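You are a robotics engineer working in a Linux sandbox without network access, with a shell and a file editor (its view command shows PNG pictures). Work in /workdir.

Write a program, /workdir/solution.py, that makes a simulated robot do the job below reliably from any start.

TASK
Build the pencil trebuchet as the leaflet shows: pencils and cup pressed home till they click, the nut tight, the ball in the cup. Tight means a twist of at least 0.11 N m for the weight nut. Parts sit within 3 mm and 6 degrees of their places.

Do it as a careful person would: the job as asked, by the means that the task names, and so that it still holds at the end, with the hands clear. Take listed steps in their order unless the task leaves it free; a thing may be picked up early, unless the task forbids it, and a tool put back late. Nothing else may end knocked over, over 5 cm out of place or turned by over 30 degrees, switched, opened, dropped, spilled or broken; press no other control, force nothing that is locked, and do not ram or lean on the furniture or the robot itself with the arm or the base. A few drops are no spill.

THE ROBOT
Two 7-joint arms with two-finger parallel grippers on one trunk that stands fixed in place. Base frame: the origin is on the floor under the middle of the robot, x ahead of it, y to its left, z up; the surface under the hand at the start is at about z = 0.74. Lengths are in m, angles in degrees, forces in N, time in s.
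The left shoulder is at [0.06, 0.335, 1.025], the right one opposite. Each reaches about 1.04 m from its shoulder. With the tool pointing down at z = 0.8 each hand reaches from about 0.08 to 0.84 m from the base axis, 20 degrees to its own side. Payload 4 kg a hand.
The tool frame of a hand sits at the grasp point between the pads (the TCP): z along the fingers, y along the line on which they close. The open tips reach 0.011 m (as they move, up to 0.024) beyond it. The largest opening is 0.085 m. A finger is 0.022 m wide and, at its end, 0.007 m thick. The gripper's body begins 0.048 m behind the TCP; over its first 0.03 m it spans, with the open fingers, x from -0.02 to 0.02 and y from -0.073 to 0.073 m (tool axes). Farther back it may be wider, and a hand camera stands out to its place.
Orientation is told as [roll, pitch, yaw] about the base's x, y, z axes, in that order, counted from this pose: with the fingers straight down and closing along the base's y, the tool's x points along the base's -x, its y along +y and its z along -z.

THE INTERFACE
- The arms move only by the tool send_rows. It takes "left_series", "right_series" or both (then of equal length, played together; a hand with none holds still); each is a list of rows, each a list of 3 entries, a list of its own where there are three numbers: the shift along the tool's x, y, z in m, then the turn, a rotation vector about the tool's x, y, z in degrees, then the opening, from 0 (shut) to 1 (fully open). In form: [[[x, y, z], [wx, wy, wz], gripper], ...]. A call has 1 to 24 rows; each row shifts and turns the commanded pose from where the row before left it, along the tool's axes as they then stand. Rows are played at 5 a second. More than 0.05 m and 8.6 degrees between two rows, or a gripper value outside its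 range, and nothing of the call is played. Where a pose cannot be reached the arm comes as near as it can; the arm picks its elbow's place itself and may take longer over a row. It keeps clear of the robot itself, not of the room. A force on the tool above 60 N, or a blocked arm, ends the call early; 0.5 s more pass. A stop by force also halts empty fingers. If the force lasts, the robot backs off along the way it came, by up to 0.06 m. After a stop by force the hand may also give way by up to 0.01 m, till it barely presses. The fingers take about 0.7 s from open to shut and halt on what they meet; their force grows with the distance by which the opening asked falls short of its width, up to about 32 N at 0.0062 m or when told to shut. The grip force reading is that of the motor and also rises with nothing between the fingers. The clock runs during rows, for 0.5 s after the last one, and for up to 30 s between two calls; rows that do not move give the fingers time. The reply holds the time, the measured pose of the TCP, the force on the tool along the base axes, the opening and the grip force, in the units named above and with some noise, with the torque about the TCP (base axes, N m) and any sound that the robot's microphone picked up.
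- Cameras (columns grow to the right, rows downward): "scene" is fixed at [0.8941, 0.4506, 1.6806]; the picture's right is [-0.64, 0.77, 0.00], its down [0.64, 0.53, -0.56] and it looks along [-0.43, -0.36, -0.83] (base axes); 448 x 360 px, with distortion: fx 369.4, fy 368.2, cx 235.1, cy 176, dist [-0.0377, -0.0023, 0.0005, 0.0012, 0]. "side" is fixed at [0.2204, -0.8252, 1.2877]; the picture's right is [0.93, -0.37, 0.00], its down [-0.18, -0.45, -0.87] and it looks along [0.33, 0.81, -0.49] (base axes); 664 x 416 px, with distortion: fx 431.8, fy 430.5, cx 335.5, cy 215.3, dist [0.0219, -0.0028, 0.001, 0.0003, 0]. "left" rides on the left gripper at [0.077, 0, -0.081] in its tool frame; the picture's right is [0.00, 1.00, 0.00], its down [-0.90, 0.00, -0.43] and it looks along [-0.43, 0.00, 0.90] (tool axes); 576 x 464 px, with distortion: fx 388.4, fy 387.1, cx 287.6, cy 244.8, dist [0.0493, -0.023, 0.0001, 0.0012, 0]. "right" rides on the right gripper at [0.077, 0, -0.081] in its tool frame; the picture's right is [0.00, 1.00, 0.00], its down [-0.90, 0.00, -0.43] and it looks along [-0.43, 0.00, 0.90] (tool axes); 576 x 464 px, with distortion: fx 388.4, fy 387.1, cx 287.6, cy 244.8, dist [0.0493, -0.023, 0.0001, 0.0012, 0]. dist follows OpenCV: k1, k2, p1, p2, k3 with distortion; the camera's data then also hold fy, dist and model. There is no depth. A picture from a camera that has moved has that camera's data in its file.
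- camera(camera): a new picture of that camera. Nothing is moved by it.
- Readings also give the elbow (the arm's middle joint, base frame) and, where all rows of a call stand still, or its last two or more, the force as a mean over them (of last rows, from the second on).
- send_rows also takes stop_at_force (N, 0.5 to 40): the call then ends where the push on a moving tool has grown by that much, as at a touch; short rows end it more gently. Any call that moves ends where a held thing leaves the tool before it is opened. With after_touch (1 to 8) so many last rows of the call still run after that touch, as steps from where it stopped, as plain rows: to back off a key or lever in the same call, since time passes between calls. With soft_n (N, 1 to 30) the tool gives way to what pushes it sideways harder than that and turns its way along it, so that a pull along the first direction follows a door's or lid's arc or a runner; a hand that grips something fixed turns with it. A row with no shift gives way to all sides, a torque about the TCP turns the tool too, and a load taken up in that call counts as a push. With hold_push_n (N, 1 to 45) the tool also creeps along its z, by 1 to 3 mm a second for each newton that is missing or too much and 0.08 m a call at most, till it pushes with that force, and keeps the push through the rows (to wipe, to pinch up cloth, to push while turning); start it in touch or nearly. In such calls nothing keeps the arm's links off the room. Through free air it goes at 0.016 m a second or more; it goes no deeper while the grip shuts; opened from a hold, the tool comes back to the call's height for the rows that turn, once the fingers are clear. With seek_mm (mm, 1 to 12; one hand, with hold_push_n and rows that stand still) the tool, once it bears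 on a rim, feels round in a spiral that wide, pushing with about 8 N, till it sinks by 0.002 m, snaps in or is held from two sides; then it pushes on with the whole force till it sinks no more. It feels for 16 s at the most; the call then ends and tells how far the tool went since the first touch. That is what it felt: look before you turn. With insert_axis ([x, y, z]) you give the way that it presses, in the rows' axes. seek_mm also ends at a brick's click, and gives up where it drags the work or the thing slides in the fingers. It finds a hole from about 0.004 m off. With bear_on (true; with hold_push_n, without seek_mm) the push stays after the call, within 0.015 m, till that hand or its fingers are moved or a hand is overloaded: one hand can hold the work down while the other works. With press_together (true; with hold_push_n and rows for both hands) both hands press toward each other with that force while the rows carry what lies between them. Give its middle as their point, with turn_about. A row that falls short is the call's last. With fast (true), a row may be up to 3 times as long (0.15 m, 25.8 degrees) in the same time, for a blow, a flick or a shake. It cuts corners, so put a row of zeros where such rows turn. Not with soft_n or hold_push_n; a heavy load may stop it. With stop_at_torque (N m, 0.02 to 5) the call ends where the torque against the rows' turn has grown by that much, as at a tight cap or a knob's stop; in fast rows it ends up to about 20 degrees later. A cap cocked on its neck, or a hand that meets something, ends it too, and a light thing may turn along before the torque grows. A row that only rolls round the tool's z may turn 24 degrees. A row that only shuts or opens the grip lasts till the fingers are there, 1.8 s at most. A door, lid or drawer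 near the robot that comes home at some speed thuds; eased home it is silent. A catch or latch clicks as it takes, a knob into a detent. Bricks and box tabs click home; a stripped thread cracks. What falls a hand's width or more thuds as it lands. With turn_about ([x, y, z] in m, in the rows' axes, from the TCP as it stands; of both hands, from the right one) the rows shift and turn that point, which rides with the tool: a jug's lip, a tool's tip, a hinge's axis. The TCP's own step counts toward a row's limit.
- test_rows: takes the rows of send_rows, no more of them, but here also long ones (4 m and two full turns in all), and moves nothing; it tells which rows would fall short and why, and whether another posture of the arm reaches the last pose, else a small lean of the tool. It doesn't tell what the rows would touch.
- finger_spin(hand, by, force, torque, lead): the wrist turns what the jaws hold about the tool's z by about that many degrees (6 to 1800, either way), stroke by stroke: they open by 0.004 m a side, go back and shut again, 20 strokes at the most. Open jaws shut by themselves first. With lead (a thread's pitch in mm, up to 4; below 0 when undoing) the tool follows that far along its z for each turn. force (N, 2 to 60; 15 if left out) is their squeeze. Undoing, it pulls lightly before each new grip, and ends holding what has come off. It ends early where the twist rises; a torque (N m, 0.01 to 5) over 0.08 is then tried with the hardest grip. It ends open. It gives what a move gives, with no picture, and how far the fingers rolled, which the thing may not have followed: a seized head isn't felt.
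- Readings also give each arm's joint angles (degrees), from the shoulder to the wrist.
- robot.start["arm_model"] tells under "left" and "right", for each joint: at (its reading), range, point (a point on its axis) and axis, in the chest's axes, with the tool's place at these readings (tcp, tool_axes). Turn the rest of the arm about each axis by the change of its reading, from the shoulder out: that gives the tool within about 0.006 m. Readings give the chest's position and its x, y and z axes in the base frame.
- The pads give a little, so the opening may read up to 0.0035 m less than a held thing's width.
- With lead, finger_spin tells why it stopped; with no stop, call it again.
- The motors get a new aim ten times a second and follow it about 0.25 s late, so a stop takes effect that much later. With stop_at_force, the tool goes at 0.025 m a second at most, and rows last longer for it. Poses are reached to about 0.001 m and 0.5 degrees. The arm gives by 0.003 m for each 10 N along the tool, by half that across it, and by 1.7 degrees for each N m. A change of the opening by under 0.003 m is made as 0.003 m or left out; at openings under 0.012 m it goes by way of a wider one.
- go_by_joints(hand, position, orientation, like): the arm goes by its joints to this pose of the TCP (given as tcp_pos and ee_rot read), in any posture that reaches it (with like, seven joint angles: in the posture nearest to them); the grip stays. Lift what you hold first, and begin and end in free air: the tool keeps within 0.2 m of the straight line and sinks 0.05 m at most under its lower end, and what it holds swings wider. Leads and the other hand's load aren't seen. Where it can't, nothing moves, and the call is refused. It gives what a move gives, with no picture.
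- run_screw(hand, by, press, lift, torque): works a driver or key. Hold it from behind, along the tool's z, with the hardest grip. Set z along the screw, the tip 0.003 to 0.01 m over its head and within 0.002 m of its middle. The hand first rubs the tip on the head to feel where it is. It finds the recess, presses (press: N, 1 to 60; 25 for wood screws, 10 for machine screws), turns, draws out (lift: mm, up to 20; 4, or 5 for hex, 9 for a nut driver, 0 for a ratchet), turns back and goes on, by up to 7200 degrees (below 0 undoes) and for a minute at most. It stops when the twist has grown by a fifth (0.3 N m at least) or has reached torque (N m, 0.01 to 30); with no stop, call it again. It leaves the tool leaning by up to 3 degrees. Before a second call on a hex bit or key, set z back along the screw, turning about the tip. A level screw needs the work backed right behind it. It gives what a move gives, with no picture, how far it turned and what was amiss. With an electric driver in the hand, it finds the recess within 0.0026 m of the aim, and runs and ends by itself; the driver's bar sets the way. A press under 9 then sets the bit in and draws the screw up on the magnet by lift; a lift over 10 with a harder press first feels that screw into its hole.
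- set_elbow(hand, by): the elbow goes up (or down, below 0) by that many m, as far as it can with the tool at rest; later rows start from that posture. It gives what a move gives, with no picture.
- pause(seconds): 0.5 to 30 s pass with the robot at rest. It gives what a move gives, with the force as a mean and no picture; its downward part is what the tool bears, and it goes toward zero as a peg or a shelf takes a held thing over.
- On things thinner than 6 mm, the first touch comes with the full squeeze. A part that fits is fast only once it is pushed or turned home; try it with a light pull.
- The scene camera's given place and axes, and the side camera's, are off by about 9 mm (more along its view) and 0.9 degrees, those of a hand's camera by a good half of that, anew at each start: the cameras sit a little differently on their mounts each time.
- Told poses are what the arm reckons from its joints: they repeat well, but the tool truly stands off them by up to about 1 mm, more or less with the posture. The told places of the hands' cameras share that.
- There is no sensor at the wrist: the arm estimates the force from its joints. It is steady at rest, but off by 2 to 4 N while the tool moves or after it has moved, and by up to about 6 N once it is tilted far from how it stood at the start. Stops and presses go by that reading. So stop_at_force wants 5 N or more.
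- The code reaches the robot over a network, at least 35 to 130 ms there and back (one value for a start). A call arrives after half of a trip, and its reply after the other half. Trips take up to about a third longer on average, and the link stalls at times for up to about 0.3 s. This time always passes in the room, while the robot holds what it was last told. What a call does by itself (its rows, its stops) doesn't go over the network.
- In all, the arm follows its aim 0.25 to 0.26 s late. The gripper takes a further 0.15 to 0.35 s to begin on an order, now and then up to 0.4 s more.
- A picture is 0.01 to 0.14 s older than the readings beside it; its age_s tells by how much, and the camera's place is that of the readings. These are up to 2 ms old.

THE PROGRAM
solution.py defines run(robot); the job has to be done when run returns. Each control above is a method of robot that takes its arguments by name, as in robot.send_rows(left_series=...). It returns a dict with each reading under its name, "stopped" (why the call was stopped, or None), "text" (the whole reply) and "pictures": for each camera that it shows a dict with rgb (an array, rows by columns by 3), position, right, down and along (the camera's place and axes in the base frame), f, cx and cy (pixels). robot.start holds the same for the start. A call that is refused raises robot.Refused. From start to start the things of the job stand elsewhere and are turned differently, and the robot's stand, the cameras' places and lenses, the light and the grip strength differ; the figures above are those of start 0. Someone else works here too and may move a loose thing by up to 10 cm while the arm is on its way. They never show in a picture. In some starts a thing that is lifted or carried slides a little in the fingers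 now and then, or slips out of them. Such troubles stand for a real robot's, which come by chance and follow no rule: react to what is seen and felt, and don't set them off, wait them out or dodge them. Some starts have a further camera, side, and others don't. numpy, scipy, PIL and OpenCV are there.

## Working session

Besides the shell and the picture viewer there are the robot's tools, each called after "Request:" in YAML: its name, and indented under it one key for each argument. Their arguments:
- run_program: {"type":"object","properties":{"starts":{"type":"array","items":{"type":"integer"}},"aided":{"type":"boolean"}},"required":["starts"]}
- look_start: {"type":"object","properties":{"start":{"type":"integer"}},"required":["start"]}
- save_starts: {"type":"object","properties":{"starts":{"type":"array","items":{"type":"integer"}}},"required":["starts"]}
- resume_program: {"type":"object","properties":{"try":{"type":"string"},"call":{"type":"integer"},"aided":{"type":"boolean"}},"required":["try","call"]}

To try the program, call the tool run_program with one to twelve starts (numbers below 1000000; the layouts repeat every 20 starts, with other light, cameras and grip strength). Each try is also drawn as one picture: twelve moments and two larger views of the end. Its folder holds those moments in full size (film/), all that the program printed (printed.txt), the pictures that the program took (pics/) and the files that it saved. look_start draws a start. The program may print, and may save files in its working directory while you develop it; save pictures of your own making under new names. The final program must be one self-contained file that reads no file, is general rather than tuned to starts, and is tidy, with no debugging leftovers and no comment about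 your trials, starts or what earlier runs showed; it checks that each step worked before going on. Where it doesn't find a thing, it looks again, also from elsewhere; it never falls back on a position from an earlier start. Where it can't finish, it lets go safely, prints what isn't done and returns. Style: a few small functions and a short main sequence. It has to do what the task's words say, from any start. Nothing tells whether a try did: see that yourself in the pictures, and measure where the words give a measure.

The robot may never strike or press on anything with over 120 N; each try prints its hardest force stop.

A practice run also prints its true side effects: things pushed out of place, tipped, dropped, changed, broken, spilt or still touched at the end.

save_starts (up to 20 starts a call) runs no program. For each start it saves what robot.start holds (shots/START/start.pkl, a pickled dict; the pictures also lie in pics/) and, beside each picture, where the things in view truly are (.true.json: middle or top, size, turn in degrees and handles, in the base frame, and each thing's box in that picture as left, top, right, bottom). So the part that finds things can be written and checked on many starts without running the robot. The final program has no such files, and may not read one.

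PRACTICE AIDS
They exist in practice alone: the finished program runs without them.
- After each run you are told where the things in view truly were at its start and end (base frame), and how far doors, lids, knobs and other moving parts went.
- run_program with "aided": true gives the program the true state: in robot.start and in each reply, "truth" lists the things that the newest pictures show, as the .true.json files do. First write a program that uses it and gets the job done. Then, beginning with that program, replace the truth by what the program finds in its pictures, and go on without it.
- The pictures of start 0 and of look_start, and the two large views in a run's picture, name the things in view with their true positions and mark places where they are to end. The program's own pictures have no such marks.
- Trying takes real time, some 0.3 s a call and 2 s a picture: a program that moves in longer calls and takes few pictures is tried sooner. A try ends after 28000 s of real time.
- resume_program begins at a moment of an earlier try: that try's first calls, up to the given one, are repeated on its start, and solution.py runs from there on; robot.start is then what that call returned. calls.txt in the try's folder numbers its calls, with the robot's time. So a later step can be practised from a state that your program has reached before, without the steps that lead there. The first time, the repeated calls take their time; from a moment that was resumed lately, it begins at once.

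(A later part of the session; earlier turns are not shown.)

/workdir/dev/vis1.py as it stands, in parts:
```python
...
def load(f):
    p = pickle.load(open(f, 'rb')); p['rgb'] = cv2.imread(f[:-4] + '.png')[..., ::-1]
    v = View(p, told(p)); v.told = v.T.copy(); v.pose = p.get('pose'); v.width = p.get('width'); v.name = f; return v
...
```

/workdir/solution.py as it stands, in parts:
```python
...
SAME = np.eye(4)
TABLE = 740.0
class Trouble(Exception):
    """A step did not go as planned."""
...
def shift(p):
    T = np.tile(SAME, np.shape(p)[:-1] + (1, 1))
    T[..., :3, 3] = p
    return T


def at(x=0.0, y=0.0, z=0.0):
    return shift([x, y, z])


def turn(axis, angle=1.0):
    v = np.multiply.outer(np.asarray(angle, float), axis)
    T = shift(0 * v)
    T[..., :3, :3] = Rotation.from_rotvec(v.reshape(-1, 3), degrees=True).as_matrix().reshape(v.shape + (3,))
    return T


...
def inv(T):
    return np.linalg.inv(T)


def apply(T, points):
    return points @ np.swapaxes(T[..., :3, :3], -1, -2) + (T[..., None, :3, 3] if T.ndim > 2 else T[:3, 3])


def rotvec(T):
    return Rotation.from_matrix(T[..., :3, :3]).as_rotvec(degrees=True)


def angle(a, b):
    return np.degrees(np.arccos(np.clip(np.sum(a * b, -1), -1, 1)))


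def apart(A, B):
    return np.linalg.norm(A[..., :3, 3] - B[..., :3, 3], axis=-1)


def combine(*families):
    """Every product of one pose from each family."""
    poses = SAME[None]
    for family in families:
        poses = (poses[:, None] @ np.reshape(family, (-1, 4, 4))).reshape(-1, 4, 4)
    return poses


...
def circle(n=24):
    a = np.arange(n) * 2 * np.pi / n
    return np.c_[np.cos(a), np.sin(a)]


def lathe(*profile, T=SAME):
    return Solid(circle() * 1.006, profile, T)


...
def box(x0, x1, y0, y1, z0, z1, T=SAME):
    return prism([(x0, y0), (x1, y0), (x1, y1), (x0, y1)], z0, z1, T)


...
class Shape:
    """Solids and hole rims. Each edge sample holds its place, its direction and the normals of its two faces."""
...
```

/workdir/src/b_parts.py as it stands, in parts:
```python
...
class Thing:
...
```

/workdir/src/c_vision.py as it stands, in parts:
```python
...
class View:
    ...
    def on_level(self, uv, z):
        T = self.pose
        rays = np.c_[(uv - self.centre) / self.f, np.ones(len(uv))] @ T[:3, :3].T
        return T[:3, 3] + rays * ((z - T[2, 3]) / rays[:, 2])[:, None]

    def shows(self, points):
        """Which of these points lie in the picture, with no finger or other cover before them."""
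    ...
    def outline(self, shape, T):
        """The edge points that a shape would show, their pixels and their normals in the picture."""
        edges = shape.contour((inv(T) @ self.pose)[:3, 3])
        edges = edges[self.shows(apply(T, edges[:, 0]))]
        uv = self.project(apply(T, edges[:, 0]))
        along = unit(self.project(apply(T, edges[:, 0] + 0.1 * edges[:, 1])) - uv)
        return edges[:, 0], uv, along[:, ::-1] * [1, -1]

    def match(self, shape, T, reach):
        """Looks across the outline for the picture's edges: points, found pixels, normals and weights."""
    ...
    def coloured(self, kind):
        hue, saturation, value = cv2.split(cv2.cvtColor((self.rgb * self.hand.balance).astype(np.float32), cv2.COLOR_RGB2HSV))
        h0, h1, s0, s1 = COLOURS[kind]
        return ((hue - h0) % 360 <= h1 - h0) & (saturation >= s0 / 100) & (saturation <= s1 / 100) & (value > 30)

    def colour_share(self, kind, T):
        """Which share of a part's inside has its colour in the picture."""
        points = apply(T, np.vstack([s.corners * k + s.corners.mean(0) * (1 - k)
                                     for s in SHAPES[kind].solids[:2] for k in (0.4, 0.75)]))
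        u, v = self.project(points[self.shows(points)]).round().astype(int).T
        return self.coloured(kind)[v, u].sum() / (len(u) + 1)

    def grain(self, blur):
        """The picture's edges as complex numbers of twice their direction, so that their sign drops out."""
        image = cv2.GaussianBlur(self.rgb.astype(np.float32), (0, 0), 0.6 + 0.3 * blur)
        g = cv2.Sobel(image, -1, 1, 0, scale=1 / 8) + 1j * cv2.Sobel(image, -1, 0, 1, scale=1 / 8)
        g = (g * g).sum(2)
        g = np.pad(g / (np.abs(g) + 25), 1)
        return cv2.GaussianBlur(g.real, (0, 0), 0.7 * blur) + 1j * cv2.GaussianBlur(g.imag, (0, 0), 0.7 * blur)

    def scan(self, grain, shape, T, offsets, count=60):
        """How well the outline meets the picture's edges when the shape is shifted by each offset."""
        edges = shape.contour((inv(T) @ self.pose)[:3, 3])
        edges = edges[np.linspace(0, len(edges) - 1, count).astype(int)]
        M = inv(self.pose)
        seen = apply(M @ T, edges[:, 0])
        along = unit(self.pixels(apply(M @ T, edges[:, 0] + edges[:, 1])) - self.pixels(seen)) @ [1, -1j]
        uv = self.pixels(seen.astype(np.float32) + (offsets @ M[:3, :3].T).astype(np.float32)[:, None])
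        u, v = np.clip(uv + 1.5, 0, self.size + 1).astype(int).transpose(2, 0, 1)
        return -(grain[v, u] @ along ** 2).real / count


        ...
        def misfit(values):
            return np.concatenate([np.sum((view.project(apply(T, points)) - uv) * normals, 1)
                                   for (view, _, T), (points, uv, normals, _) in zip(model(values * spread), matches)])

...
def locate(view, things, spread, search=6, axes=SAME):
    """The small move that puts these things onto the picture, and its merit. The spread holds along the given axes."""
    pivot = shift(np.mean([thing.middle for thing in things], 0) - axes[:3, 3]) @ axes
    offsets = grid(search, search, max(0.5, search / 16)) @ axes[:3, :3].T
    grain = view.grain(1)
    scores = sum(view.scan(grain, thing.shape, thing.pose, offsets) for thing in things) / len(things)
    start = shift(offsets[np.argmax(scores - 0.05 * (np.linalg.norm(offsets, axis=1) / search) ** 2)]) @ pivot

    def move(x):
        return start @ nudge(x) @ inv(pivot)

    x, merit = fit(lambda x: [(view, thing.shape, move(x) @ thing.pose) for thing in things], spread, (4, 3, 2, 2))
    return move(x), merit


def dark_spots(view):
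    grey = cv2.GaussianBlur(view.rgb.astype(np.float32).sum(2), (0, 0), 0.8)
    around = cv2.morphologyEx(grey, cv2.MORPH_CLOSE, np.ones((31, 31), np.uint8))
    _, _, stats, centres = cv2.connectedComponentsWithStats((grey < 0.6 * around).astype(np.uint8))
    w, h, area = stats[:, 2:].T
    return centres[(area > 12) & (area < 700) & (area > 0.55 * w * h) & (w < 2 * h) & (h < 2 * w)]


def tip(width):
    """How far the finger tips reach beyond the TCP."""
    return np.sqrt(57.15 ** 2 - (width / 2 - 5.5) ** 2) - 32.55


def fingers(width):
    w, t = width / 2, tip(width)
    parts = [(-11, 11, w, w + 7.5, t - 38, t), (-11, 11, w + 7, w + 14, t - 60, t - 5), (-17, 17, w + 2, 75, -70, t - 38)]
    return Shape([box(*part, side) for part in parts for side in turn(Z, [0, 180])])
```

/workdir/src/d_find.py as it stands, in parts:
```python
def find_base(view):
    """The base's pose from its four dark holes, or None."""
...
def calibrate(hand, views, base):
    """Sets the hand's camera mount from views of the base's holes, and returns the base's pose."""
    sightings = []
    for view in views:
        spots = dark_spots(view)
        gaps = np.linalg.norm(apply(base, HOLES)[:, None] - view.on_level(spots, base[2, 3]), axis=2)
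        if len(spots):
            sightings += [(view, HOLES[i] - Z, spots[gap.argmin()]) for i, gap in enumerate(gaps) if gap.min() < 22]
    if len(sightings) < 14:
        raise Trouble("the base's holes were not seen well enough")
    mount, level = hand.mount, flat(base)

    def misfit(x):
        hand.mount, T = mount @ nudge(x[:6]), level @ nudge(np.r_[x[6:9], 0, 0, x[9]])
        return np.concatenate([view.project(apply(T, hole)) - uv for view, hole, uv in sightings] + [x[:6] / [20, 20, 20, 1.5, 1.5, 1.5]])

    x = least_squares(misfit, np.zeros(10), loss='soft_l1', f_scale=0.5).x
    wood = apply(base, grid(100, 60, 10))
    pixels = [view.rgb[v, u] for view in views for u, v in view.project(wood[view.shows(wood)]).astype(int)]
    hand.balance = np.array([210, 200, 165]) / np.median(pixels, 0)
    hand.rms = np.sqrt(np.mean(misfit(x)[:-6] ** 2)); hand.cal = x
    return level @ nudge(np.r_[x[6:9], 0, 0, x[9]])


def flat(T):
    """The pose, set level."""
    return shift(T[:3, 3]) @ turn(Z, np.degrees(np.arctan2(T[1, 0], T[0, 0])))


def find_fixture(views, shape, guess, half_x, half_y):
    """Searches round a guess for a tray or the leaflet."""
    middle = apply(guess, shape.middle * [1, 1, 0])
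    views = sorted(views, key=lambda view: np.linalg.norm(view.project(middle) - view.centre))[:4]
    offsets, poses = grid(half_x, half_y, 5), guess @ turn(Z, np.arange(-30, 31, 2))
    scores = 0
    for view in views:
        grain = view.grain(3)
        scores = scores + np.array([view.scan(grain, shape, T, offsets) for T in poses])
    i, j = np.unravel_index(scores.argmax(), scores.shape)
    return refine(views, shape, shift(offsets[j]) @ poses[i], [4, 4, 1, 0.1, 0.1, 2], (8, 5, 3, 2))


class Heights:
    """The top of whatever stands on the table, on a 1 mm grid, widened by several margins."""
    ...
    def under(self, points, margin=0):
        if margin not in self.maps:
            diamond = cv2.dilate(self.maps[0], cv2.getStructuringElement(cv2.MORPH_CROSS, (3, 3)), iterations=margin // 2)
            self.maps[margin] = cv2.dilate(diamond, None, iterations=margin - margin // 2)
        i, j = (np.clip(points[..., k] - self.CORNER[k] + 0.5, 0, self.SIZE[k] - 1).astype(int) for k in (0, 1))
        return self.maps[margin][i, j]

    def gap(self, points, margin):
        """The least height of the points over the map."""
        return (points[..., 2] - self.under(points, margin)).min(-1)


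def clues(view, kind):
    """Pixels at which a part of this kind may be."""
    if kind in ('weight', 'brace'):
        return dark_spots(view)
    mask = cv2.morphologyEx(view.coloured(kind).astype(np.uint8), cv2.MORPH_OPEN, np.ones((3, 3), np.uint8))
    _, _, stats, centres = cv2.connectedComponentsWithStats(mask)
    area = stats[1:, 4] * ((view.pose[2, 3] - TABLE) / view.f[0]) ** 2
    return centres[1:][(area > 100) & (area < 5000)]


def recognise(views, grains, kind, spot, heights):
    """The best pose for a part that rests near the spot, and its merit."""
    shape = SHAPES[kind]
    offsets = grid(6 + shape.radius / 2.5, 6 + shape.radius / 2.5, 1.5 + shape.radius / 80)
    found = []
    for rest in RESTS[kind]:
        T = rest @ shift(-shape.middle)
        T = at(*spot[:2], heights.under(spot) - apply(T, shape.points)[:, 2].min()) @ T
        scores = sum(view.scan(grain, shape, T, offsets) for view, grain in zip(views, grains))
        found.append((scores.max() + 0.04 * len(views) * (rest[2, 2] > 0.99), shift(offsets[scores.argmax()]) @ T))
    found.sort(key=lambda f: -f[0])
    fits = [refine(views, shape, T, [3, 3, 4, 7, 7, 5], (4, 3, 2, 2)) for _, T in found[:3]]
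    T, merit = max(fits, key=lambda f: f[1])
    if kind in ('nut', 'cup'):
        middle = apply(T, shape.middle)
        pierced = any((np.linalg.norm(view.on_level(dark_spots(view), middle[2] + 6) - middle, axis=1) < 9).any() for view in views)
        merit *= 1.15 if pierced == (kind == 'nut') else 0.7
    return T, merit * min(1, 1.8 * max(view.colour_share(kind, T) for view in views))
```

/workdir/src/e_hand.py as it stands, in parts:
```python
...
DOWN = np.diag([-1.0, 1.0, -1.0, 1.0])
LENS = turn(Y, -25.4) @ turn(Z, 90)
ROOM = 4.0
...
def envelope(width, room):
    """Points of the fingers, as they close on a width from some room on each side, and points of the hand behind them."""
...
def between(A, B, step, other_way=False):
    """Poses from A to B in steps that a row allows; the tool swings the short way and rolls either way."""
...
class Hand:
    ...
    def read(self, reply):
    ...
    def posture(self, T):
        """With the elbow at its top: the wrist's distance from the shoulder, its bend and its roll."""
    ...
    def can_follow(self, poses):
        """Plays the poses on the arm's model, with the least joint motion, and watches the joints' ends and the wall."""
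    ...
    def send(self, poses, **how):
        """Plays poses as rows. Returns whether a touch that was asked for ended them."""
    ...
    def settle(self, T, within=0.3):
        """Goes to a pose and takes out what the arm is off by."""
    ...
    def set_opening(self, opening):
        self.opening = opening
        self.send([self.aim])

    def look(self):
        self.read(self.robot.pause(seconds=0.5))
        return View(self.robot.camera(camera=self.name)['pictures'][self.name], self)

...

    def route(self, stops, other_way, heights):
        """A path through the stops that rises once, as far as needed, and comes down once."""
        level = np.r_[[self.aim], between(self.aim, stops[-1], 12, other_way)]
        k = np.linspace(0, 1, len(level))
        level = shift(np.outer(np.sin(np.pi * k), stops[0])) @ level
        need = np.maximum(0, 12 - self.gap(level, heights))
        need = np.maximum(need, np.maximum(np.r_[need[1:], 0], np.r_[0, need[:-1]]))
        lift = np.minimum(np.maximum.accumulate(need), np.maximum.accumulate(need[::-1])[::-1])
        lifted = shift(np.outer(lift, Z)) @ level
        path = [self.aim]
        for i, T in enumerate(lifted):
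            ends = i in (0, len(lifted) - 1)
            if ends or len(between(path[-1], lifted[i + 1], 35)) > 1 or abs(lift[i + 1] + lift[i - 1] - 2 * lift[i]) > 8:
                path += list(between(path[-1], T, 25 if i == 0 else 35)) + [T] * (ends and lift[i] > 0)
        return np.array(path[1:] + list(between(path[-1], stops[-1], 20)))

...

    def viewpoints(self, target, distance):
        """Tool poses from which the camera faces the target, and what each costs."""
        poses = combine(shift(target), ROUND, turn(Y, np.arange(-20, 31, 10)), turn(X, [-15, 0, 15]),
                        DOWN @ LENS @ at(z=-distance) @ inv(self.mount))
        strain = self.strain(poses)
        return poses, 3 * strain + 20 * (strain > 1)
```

View /workdir/pics/m1.png

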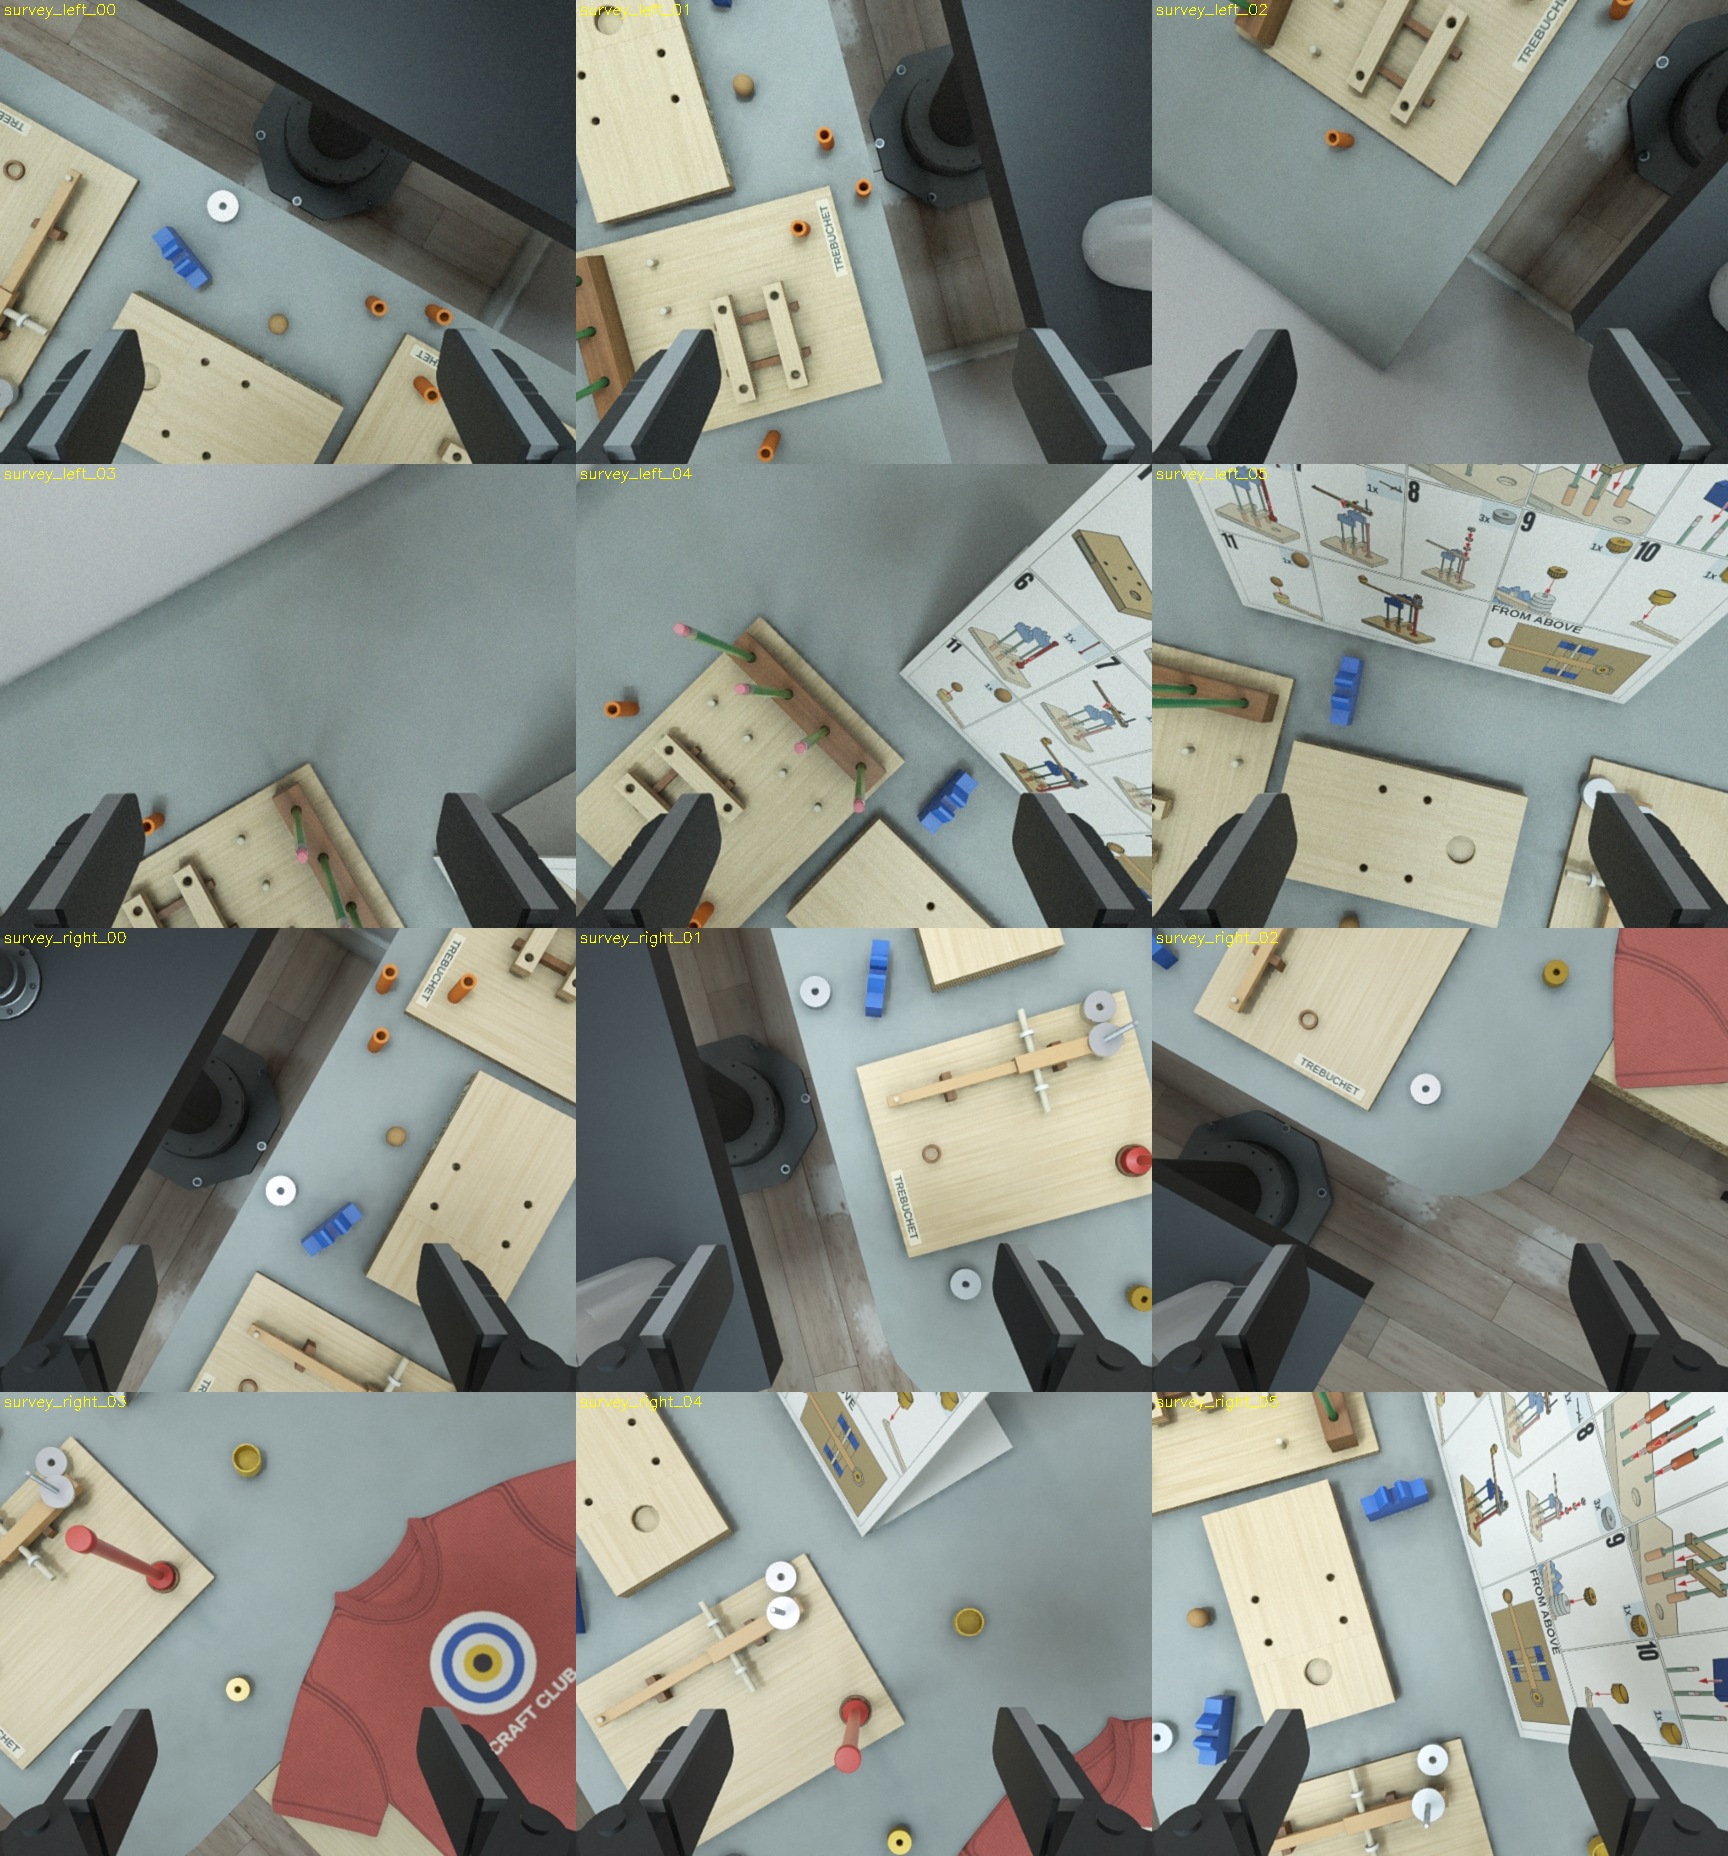

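```bash
cd /workdir; cat > src/f_cell.py <<'EOF'


# ---------------------------------------------------------------- the table

UNKNOWN = [Thing('unknown', SAME, Shape([box(250, 990, -700, 770, TABLE, 1003)]))]
FIXTURES = {'left tray': (at(-15, 275, -13), 70), 'right tray': (at(-15, -275, -13), 70), 'leaflet': (at(200, 20, -22), 90)}

# Where the trays have seats for the long parts.
SEATS = {'left tray': [('pencil', slot @ at(z=1.5)) for slot in RACK]
         + [('brace', at(x, 29, 13.7) @ turn(Z, 90)) for x in (-67, -12)],
         'right tray': [('prop', at(110, -70)), ('arm', at(30, 60, 17.7))]}


class Cell:
    """Both hands and what is known of the table: the fixtures, the loose parts and the parts that are built in."""

    def __init__(self, robot):
        self.hands = self.left, self.right = Hand(robot, 'left'), Hand(robot, 'right')
        self.fixtures, self.loose, self.built = {}, [], []

    def things(self, *kinds):
        return [thing for thing in [*self.fixtures.values(), *self.built, *self.loose] if not kinds or thing.kind in kinds]

    def heights(self, without=None, besides=()):
        return Heights([thing for thing in self.things() or UNKNOWN if thing is not without] + list(besides), self.left.wall)

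    def park(self, hand):
        rest = at(240, 390 * hand.side, 1100) @ turn(Z, 100 * hand.side) @ DOWN
        if apart(hand.aim, rest) > 5:
            hand.travel(rest, self.heights())

    def make_room(self, hand):
        self.park(self.right if hand is self.left else self.left)

    def look_at(self, hand, target, distance, bias=None):
        """A view of the target, from above unless a bias prefers other poses."""
        self.make_room(hand)
        heights, (poses, cost) = self.heights(), hand.viewpoints(target, distance)
        slant, roll = angle((poses @ hand.mount)[:, :3, 2], -Z), hand.posture(poses)[2]
        cost += bias(poses, slant, roll) if bias else slant / 15 + abs(roll - hand.posture(hand.aim)[2]) / 200
        for T in poses[np.argsort(cost)[:150]]:
            if hand.gap(T[None], heights)[0] > 12 and hand.way(T, heights) is not None:
                hand.travel(T, heights)
                return hand.look()
        raise Trouble(f'the {hand.name} camera finds no place to look from')


def sweep(cell, hand, middle, distance=430):
    """Views of the hand's side of the table."""
    for x, y in [(-110, 20), (-110, 230), (-60, 400), (160, 400), (160, 230), (160, 20)]:
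        yield cell.look_at(hand, np.array([middle[0] + x, middle[1] + y * hand.side, TABLE]), distance)


def views_round(cell, hand, target):
    """Views of one point that differ as much as they can."""
    views = []
    for wanted, distance in [(0, 250), (80, 170), (150, 240), (0, 170), (-80, 240), (-150, 170)]:
        def bias(poses, slant, roll):
            novelty = np.min([angle(poses[:, :3, 2], T[:3, 2]) + angle((poses @ LENS)[:, :3, 2], (T @ LENS)[:3, 2]) / 2
                              for T in [DOWN] + [view.tool for view in views]], 0)
            return (abs(roll + wanted * hand.side) - novelty) / 30 + np.maximum(slant - 35, 0) / 5

        views.append(cell.look_at(hand, target, distance, bias))
    return views


def spot_base(cell):
    for x, y in [(490, 30), (420, 100), (560, 100), (560, -60), (420, -60), (490, 220), (490, -180)]:
        base = find_base(cell.look_at(cell.left if y > 0 else cell.right, np.array([x, y, TABLE]), 430))
        if base is not None:
            return flat(base)
    raise Trouble('the base is not to be seen')


def place_fixtures(cell, views, base):
    """Finds the trays and the leaflet round the base, and takes the trays' seats as filled."""
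    cell.fixtures, cell.loose = {'base': Thing('base', base)}, []
    for kind, (guess, reach) in FIXTURES.items():
        pose = find_fixture(views, SHAPES[kind], shift(base[:3, 3]) @ guess, reach, reach)[0]
        cell.fixtures[kind] = Thing(kind, pose)
        cell.loose += [Thing(part, pose @ seat) for part, seat in SEATS.get(kind, [])]


def discover(cell, views, kind):
    """Adds the missing parts of a kind that these views show."""
    ground = Heights(cell.fixtures.values(), 9999)
    middle = np.mean([tray.middle for tray in cell.things('left tray', 'right tray')], 0)
    tried = [(thing.middle, 12) for thing in cell.loose + cell.built]
    found = []
    for view in views:
        view.covers = cell.things('leaflet')
    for view in views:
        for uv in clues(view, kind):
            spot = view.on_level(uv[None], TABLE + 12)[0]
            if not (-205 < spot[0] - middle[0] < 360 and -560 < spot[1] - middle[1] < 620) or ground.under(spot) > TABLE + 40:
                continue
            spot = view.on_level(uv[None], ground.under(spot) + 10)[0]
            near = sorted((v for v in views if v.shows(spot[None])[0]), key=lambda v: np.linalg.norm(v.pose[:3, 3] - spot))[:3]
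            if near and all(np.linalg.norm(spot - point) > radius for point, radius in tried):
                pose, merit = recognise(near, kind, spot, ground)
                found.append((merit, Thing(kind, pose)))
                tried.append((found[-1][1].middle, SHAPES[kind].radius + 3) if merit > 0.48 else (spot, 8))
    for merit, part in sorted(found, key=lambda f: -f[0]):
        if merit > 0.48 and len(cell.things(kind)) < COUNTS[kind] and all(
                np.linalg.norm(part.middle - other.middle) > 7 for other in cell.loose):
            cell.loose.append(part)


def survey(cell):
    """Finds everything on the table and calibrates both hand cameras on the base."""
    base = spot_base(cell)
    views = [view for hand in cell.hands for view in sweep(cell, hand, base[:3, 3])]
    place_fixtures(cell, views, base)
    for hand in cell.hands[::-1]:
        close = views_round(cell, hand, base[:3, 3])
        base = calibrate(hand, close + [view for view in views if view.hand is hand], base)
    place_fixtures(cell, views, base)
    cell.left.wall = cell.fixtures['left tray'].middle[1] + 355
    for kind in ('grip', 'block', 'nut', 'cup', 'ball', 'weight'):
        discover(cell, views, kind)
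EOF
python3 - <<'EOF'
import re
p='/workdir/src/d_find.py'; s=open(p).read()
s=s.replace("def recognise(views, grains, kind, spot, heights):","def recognise(views, kind, spot, heights):")
s=s.replace("scores = sum(view.scan(grain, shape, T, offsets) for view, grain in zip(views, grains))","scores = sum(view.scan(1.5, shape, T, offsets) for view in views)")
s=s.replace("""    scores = 0
    for view in views:
        grain = view.grain(3)
        scores = scores + np.array([view.scan(grain, shape, T, offsets) for T in poses])
""","""    scores = sum(np.array([view.scan(3, shape, T, offsets) for T in poses]) for view in views)
""")
s=s.replace("""    if kind in ('weight', 'brace'):
        return dark_spots(view)
    mask = cv2.morphologyEx(view.coloured(kind).astype(np.uint8), cv2.MORPH_OPEN, np.ones((3, 3), np.uint8))
""","""    mask = view.coloured(kind).astype(np.uint8)
    if kind in ('weight', 'brace'):
        spots = dark_spots(view)
        u, v = spots.astype(int).T
        return spots[cv2.blur(255 * mask, (21, 21))[v, u] > 110]
    mask = cv2.morphologyEx(mask, cv2.MORPH_OPEN, np.ones((3, 3), np.uint8))
""")
s=s.replace("    hand.rms = np.sqrt(np.mean(misfit(x)[:-6] ** 2)); hand.cal = x\n","")
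open(p,'w').write(s)
p='/workdir/src/c_vision.py'; s=open(p).read()
s=s.replace("    def grain(self, blur):","    @lru_cache(6)\n    def grain(self, blur):")
s=s.replace("def scan(self, grain, shape, T, offsets, count=60):","def scan(self, blur, shape, T, offsets, count=60):")
s=s.replace("return -(grain[v, u] @ along ** 2).real / count","return -(self.grain(blur)[v, u] @ along ** 2).real / count")
s=s.replace("""    grain = view.grain(1)
    scores = sum(view.scan(grain, thing.shape""","""    scores = sum(view.scan(1, thing.shape""")
open(p,'w').write(s)
p='/workdir/src/e_hand.py'; s=open(p).read()
a=s.index("    def route(self"); b=s.index("    def viewpoints")
s=s[:a]+'''    def route(self, T, bend, other_way, heights):
        """A path to a pose, bent aside, that rises once, as far as needed, and comes down once."""
        level = np.r_[[self.aim], between(self.aim, T, 12, other_way)]
        level = shift(np.outer(np.sin(np.linspace(0, np.pi, len(level))), bend)) @ level
        need = np.maximum(0, 12 - self.gap(level, heights))
        need = np.maximum(need, np.maximum(np.r_[need[1:], 0], np.r_[0, need[:-1]]))
        lift = np.minimum(np.maximum.accumulate(need), np.maximum.accumulate(need[::-1])[::-1])
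        lifted = shift(np.outer(lift, Z)) @ level
        path = [self.aim]
        for i, pose in enumerate(lifted):
            ends = i in (0, len(lifted) - 1)
            if ends or len(between(path[-1], lifted[i + 1], 35)) > 1 or abs(lift[i + 1] + lift[i - 1] - 2 * lift[i]) > 8:
                path += list(between(path[-1], pose, 20 if i == 0 else 35)) + [pose] * int(ends and lift[i] > 0)
        return np.array(path[1:] + list(between(path[-1], T, 15)))

    def way(self, T, heights):
        """A path that the arm can follow over and round whatever is in the way, or None."""
        short = abs(self.posture(T)[2] - self.posture(self.aim)[2]) < 180
        for other_way in (not short, short):
            for sizes in ([0], [70, 160]):
                paths = [self.route(T, size * side, other_way, heights) for size in sizes for side in (-X, Y, -Y, X)[:1 + size]]
                for path in sorted(paths, key=lambda p: apart(p[1:], p[:-1]).sum()):
                    if path[:, 2, 3].max() < 1250 and path[:, 0, 3].min() > 150 and self.can_follow(path):
                        return path

    def travel(self, T, heights):
        for _ in range(2):
            path = self.way(T, heights)
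            if path is not None:
                return self.send(path)
            self.read(self.robot.set_elbow(hand=self.name, by=0.1))
        raise Trouble(f'the {self.name} arm has no way to where it should go')

'''+s[b:]
open(p,'w').write(s)
EOF
cat > src/g_carry.py <<'EOF'


# ---------------------------------------------------------------- picking and carrying

NO = 50.0
SQUEEZE = {'grip': 3.0, 'cup': 3.0, 'ball': 3.0}


def grasps(kind, tilts):
    """Tool poses in a part's frame, each with the width that it holds and its cost."""
    return [(point @ turn(Y, tilt) @ DOWN @ at(z=bite - 7.8 * abs(np.sin(np.radians(2 * tilt))) - tip(width)),
             width, rank + abs(tilt) / 15 + width / 20)
            for point, width, bites in HOLDS[kind] for rank, bite in enumerate(bites) for tilt in tilts]


def stance_cost(hand, poses, width, heights, backs=(0,)):
    """What it costs to stand at each pose with the fingers round a width, and at some distances back from it."""
    strain, slant = hand.strain(poses), angle(poses[:, :3, 2], -Z)
    cost = 3 * strain + slant / 30 + NO * ((strain > 1) | (slant > 62))
    tips, body = envelope(round(width), ROOM)
    for points, low, margins in ((tips, 1.0, (2, 5)), (body, 4.0, (7, 14))):
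        for back in backs:
            left = np.flatnonzero(cost < NO)
            placed = apply(poses[left].astype(np.float32), (points - back * Z).astype(np.float32))
            cost[left] += NO * (heights.gap(placed, margins[0]) < low) + 2 * (heights.gap(placed, margins[1]) < low) * (back == 0)
    return cost


def plan(hands, part, goals, tilts, heights):
    """The cheapest way to take a part to one of the goals: its cost, the hand, the grasp, its width and the goal."""
    best = (NO, None, None, None, None)
    turns = SYMMETRY[part.kind]
    for grasp, width, cost in sorted(grasps(part.kind, tilts), key=lambda g: g[2]):
        for hand in hands:
            if cost < best[0]:
                taking = stance_cost(hand, combine(part.pose, turns, grasp), width, heights, (0, 20, 55))
                if cost + taking.min() < best[0]:
                    giving = stance_cost(hand, combine(goals, turns, grasp), width, heights)
                    option = (cost + taking.min() + giving.min(), hand, turns[taking.argmin()] @ grasp, width,
                              goals[giving.argmin() // len(turns)])
                    best = min(best, option, key=lambda o: o[0])
    return best


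def sight(view, part):
    """Corrects a loose part's pose from a close view, and tells how far off it was."""
    before = part.middle
    level = 0.3 if angle(abs(part.pose[2, :3]).max(), 1) < 0 else 2
    move, merit = locate(view, [part], [3, 3, 0.4, 2, 2, 4], 8)
    if merit < 0.4 or view.colour_share(part.kind, move @ part.pose) < 0.3:
        raise Trouble(f'the {part.kind} is not where it was')
    part.pose = move @ part.pose
    return np.linalg.norm(part.middle - before)


def pick(cell, hand, part, grasp, width):
    cell.make_room(hand)
    hand.opening = min(width + 30, 85)
    hand.travel(part.pose @ grasp @ at(z=-55), cell.heights())
    sight(hand.look(), part)
    tool = part.pose @ grasp
    hand.opening = min(width + 2 * ROOM, 85)
    hand.move(tool @ at(z=-35))
    hand.set_opening(hand.opening)
    if hand.move(tool @ inv(hand.pose @ at(z=35)) @ hand.aim @ at(z=35), 5, stop_at_force=8):
        raise Trouble(f'the fingers met something on their way to the {part.kind}')
    hand.settle(tool)
    hand.set_opening(max(width - SQUEEZE.get(part.kind, 8), 0))
    if not -5 < hand.width - width < 2:
        raise Trouble(f'the fingers missed the {part.kind}')
    held = inv(hand.pose) @ part.pose
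    hand.part, hand.held = part, at(y=-(held @ grasp)[1, 3]) @ held
    cell.loose.remove(part)


def check_hold(view, hand):
    """Corrects the held part's pose in the fingers."""
    move, merit = locate(view, [hand.part], [1, 0.4, 1, 0.7, 3, 0.7], 2, hand.pose)
    if merit < 0.3:
        raise Trouble(f'the {hand.part.kind} sits badly in the fingers')
    hand.part.pose = move @ hand.part.pose
    hand.held = inv(hand.pose) @ hand.part.pose


def carry(cell, hand, goal, height):
    """Takes the held part to some height over the goal. Returns the goal, turned as the part is."""
    heights, goals = cell.heights(), combine(goal, SYMMETRY[hand.part.kind])
    tools = goals @ inv(hand.held)
    cost = stance_cost(hand, tools, hand.width, heights) + abs(hand.posture(tools)[2] - hand.posture(hand.aim)[2]) / 150
    hand.travel(at(z=height) @ tools[cost.argmin()], heights)
    return goals[cost.argmin()]


def let_go(hand, back=45):
    part, hand.part = hand.part, None
    hand.set_opening(min(hand.width + 2 * ROOM + 3, 85))
    hand.move(hand.aim @ at(z=-back), 12)
    return part
EOF
cat > src/h_job.py <<'EOF'


# ---------------------------------------------------------------- the steps

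TOP, AXLE = 160.0, 171.0
TIP = Shape([lathe((3.6, 150), (3.6, 173.5), (2.4, 175))])


def lower(hand, height, force=6):
    """Lowers the held part to a height. Tells whether a touch ended that."""
    return hand.move(at(z=height - hand.part.pose[2, 3]) @ hand.aim, 2.5, stop_at_force=force)


def line_up(cell, hand, goal, marks, entry):
    """Holds the part just over where it enters, true to the marks as the camera sees them. Returns the goal."""
    goal = carry(cell, hand, goal, entry + 18)
    view = hand.look()
    check_hold(view, hand)
    view.covers = [hand.part]
    move, merit = locate(view, marks, [3, 3, 0.3, 0.1, 0.1, 0.7], 4)
    if merit < 0.3:
        raise Trouble(f'the place for the {hand.part.kind} is not to be seen')
    goal = move @ goal
    hand.settle(at(z=entry + 2.5) @ goal @ inv(hand.held))
    return goal


def fetch(cell, kind, goal):
    options = [(plan(cell.hands, part, [goal], (0, -15, 15, -30, 30), cell.heights(part)), part)
               for part in cell.loose if part.kind == kind]
    (cost, hand, grasp, width, _), part = min(options, key=lambda o: o[0][0])
    if cost >= NO:
        raise Trouble(f'no {kind} can be reached')
    pick(cell, hand, part, grasp, width)
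    return hand


def set_pencil(cell, index):
    base = cell.fixtures['base']
    goal = base.pose @ shift(HOLES[index]) @ at(z=TOP - 175)
    hand = fetch(cell, 'pencil', goal)
    goal = line_up(cell, hand, goal, [base], 175 - TOP)
    lower(hand, goal[2, 3] - 8)
    lower(hand, goal[2, 3] - 8, 25)
    cell.built.append(let_go(hand))
    hand.look()


STEPS = [(set_pencil, i) for i in range(4)]


def do_step(cell, step):
    step[0](cell, *step[1:])


def run(robot):
    cv2.setNumThreads(1)
    cell = Cell(robot)
    survey(cell)
    for step in STEPS:
        do_step(cell, step)
    for hand in cell.hands:
        cell.park(hand)
EOF
cat > dev/hook.py <<'EOF'


# ======== development hooks
import pickle as _pk, json as _js, os as _os, time as _tm, traceback as _tb, re as _re
np.set_printoptions(suppress=True, precision=1, linewidth=200)
_log = open('log.txt', 'a', buffering=1); _st = {'n': 0, 'k': 0, 't': 0}
def LOG(*a): print(f"[{_st['n']}]", *a, file=_log)
class Spy:
    def __init__(s, robot): s._r = robot; s.start = robot.start; s.Refused = robot.Refused
    def __getattr__(s, name):
        f = getattr(s._r, name)
        def call(**kw):
            _st['n'] += 1
            try: r = f(**kw)
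            except Exception as e:
                LOG(name, 'REFUSED', e); raise
            if name == 'camera': return r
            hs = [h for h in ('left', 'right') if h + '_series' in kw or kw.get('hand') == h]
            _st['t'] = r.get('t', 0)
            extra = [l for l in r['text'].split('\n') if l.strip() and not _re.match(r'(t|left_[a-z_ ]+|right_[a-z_ ]+|chest [a-z]+):', l)]
            extra = [l for l in extra if not _re.fullmatch(r'\d+ of \d+ rows[^.;]*\.?', l)]
            if name != 'pause' or kw['seconds'] != 0.5 or len(extra) > 1:
                LOG(name[:6], {k: (len(v) if 'series' in k else v) for k, v in kw.items()}, f"t{r.get('t')}",
                *[f"{np.array(r[h + '_tcp_pos']) * 1000} r{np.array(r[h + '_ee_rot'])} F{np.array(r[h + '_ft_force'])} w{r[h + '_grip_width'] * 1000:.1f} g{r[h + '_grasp_force']} q{np.round(r[h + '_joint angles']).astype(int)}" for h in hs], '|', ' / '.join(extra))
            return r
        return call
def _save_view(view):
    if not hasattr(view, 'tag'):
        _st['k'] += 1; view.tag = f"{_st['n']:04d}_{view.hand.name[0]}"
        cv2.imwrite(f'v{view.tag}.png', view.rgb[..., ::-1]); h = view.hand
        _pk.dump(dict(f=view.f, centre=view.centre, size=view.size, tool=view.tool, hand=h.name, mount=h.mount, balance=h.balance, width=h.width, held=h.held if h.part else None, kind=h.part and h.part.kind), open(f'v{view.tag}.pkl', 'wb'))
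_look = Hand.look
def _look2(self):
    v = _look(self); _save_view(v); return v
Hand.look = _look2
_locate = locate
def locate(view, things, spread, *a, **k):
    move, merit = _locate(view, things, spread, *a, **k)
    mid = np.mean([t.middle for t in things], 0)
    LOG('locate', view.tag, things[0].kind, len(things), 'merit %.2f' % merit, 'at', apply(move, mid), 'd', apply(move, mid) - mid, 'rot', rotvec(move))
    f = f'o{view.tag}.jpg'
    if not hasattr(view, 'im'): view.im = cv2.resize(view.rgb[..., ::-1], None, fx=2, fy=2, interpolation=cv2.INTER_CUBIC)
    for t in things:
        for p in (view.outline(t.shape, move @ t.pose)[1] + .5) * 2 - .5: cv2.circle(view.im, tuple(np.round(p * 16).astype(int)), 12, (255, 0, 255), -1, cv2.LINE_AA, 4)
    cv2.imwrite(f, view.im); return move, merit
_init = Trouble.__init__
def _tinit(self, *a): LOG('TROUBLE', *a); _init(self, *a)
Trouble.__init__ = _tinit
def _dump(cell, name):
    rs = [h.robot for h in cell.hands]
    for h in cell.hands: h.robot = None
    def th(t): return (t.kind, t.pose)
    d = dict(n=_st['n'], hands=[{k: (th(v) if k == 'part' and v else v) for k, v in h.__dict__.items()} for h in cell.hands], fixtures=[th(t) for t in cell.fixtures.values()],
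             loose=[th(t) for t in cell.loose], built=[th(t) for t in cell.built], other={k: v for k, v in cell.__dict__.items() if k not in ('hands', 'left', 'right', 'fixtures', 'loose', 'built')})
    _pk.dump(d, open(name, 'wb'))
    for h, r in zip(cell.hands, rs): h.robot = r
def _load(robot, name):
    d = _pk.load(open(name, 'rb')); cell = object.__new__(_Cell); cell.hands = []
    for hd in d['hands']:
        h = object.__new__(Hand); h.__dict__.update(hd); h.robot = robot; h.part = h.part and Thing(*h.part); cell.hands.append(h)
    cell.hands = cell.left, cell.right = tuple(cell.hands); cell.__dict__.update(d['other'])
    cell.fixtures = {k: Thing(k, T) for k, T in d['fixtures']}; cell.loose = [Thing(*t) for t in d['loose']]; cell.built = [Thing(*t) for t in d['built']]
    _st['n'] = d['n']; return cell
_do_step, _run, _Cell, _ALL = do_step, run, Cell, list(STEPS)
def do_step(cell, step):
    i = [s is step for s in _ALL].index(True); _dump(cell, f'ck{i:02d}.pkl')
    LOG(f'===== step {i} cpu {_tm.process_time():.0f}')
    if i == 0: LOG('loose', *[f'{t.kind} {t.middle} t{angle(t.pose[:3, 2], Z):.0f};' for t in cell.things()])
    _do_step(cell, step)
def run(robot):
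    global Cell, survey, STEPS
    robot = Spy(robot)
    if _RESUME:
        Cell = lambda r: _load(r, _RESUME); survey = lambda c: None
        STEPS = _ALL[int(_RESUME[-6:-4]):]
    STEPS = [s for s in STEPS if [a is s for a in _ALL].index(True) < _UNTIL]
    _park = _Cell.park
    try:
        if _EXPERIMENT: exec(open(_EXPERIMENT).read(), globals()); experiment(Cell(robot))
        else: _run(robot)
    except Exception:
        LOG(_tb.format_exc()); print(_tb.format_exc()[-600:])
    print(f"calls {_st['n']} t {_st['t']} cpu {_tm.process_time():.0f}")
EOF
cat > dev/mk.py <<'EOF'
"""mk.py [final] [ck=path] [until=n] [exp=file]"""
import sys, glob, pickle
a = dict(x.split('=') if '=' in x else (x, 1) for x in sys.argv[1:])
src = ''.join(open(f).read() for f in sorted(glob.glob('/workdir/src/*.py')))
if 'final' not in a:
    ck = a.get('ck') and '/workdir/runs/' + a['ck'] + '.pkl'
    src += f"\n_RESUME, _UNTIL, _EXPERIMENT = {ck!r}, {int(a.get('until', 99))}, {a.get('exp') and '/workdir/dev/' + a['exp']!r}\n" + open('/workdir/dev/hook.py').read()
    if ck: print('call', pickle.load(open(ck, 'rb'))['n'])
open('/workdir/solution.py', 'w').write(src); compile(src, 'solution.py', 'exec'); print(len(src.splitlines()), 'lines')
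EOF
sed -i '/level = 0.3 if angle/d' src/g_carry.py
python3 dev/mk.py; python3 -m pyflakes solution.py 2>/dev/null | head
```

```text
1065 lines
```

Request:
run_program:
  starts: [20]

```text
start 20: the program ran to its end; ended at 258 s after 177 calls; force stops 0; side effects: none; picture: runs/013_start20/film.png
truly, at the start (base frame, m): trebuchet base middle [0.521, 0.041, 0.751], turned -89.0 degrees; pencil grip middle [0.389, 0.226, 0.766], turned -56.0 degrees; pencil grip middle [0.34, 0.142, 0.757], turned 161.0 degrees; pencil grip middle [0.316, 0.202, 0.757], turned 176.0 degrees; pencil grip middle [0.48, 0.436, 0.757], turned 170.0 degrees; cross brace middle [0.488, 0.328, 0.762], turned 0.0 degrees; bearing block middle [0.652, 0.129, 0.759], turned 4.0 degrees; cross brace middle [0.433, 0.328, 0.762], turned 0.0 degrees; bearing block middle [0.397, -0.06, 0.759], turned 68.0 degrees; red prop middle [0.61, -0.323, 0.835], turned -90.0 degrees; throwing arm middle [0.496, -0.193, 0.79], turned 0.0 degrees; steel weight middle [0.403, -0.407, 0.744], turned 69.0 degrees; steel weight middle [0.615, -0.155, 0.753], turned 89.0 degrees; steel weight middle [0.329, -0.051, 0.744], turned -77.0 degrees; cork ball middle [0.41, 0.063, 0.751], turned 79.0 degrees; green pencil middle [0.615, 0.376, 0.838], turned -90.0 degrees
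truly, at the end (base frame, m): trebuchet base middle [0.521, 0.041, 0.751], turned -89.0 degrees; pencil grip middle [0.389, 0.226, 0.766], turned -56.0 degrees; pencil grip middle [0.34, 0.142, 0.757], turned 161.0 degrees; pencil grip middle [0.316, 0.202, 0.757], turned 176.0 degrees; pencil grip middle [0.48, 0.436, 0.757], turned 170.0 degrees; cross brace middle [0.488, 0.328, 0.762], turned 0.0 degrees; bearing block middle [0.652, 0.129, 0.759], turned 4.0 degrees; cross brace middle [0.433, 0.328, 0.762], turned 0.0 degrees; bearing block middle [0.397, -0.06, 0.759], turned 68.0 degrees; red prop middle [0.61, -0.323, 0.835], turned -90.0 degrees; throwing arm middle [0.496, -0.193, 0.79], turned 0.0 degrees; steel weight middle [0.403, -0.407, 0.744], turned 69.0 degrees; steel weight middle [0.615, -0.155, 0.753], turned 89.0 degrees; steel weight middle [0.329, -0.051, 0.744], turned -77.0 degrees; cork ball middle [0.41, 0.063, 0.751], turned 79.0 degrees; green pencil middle [0.564, 0.018, 0.835], turned -74.0 degrees
calls 177 t 258.2 cpu 22
```

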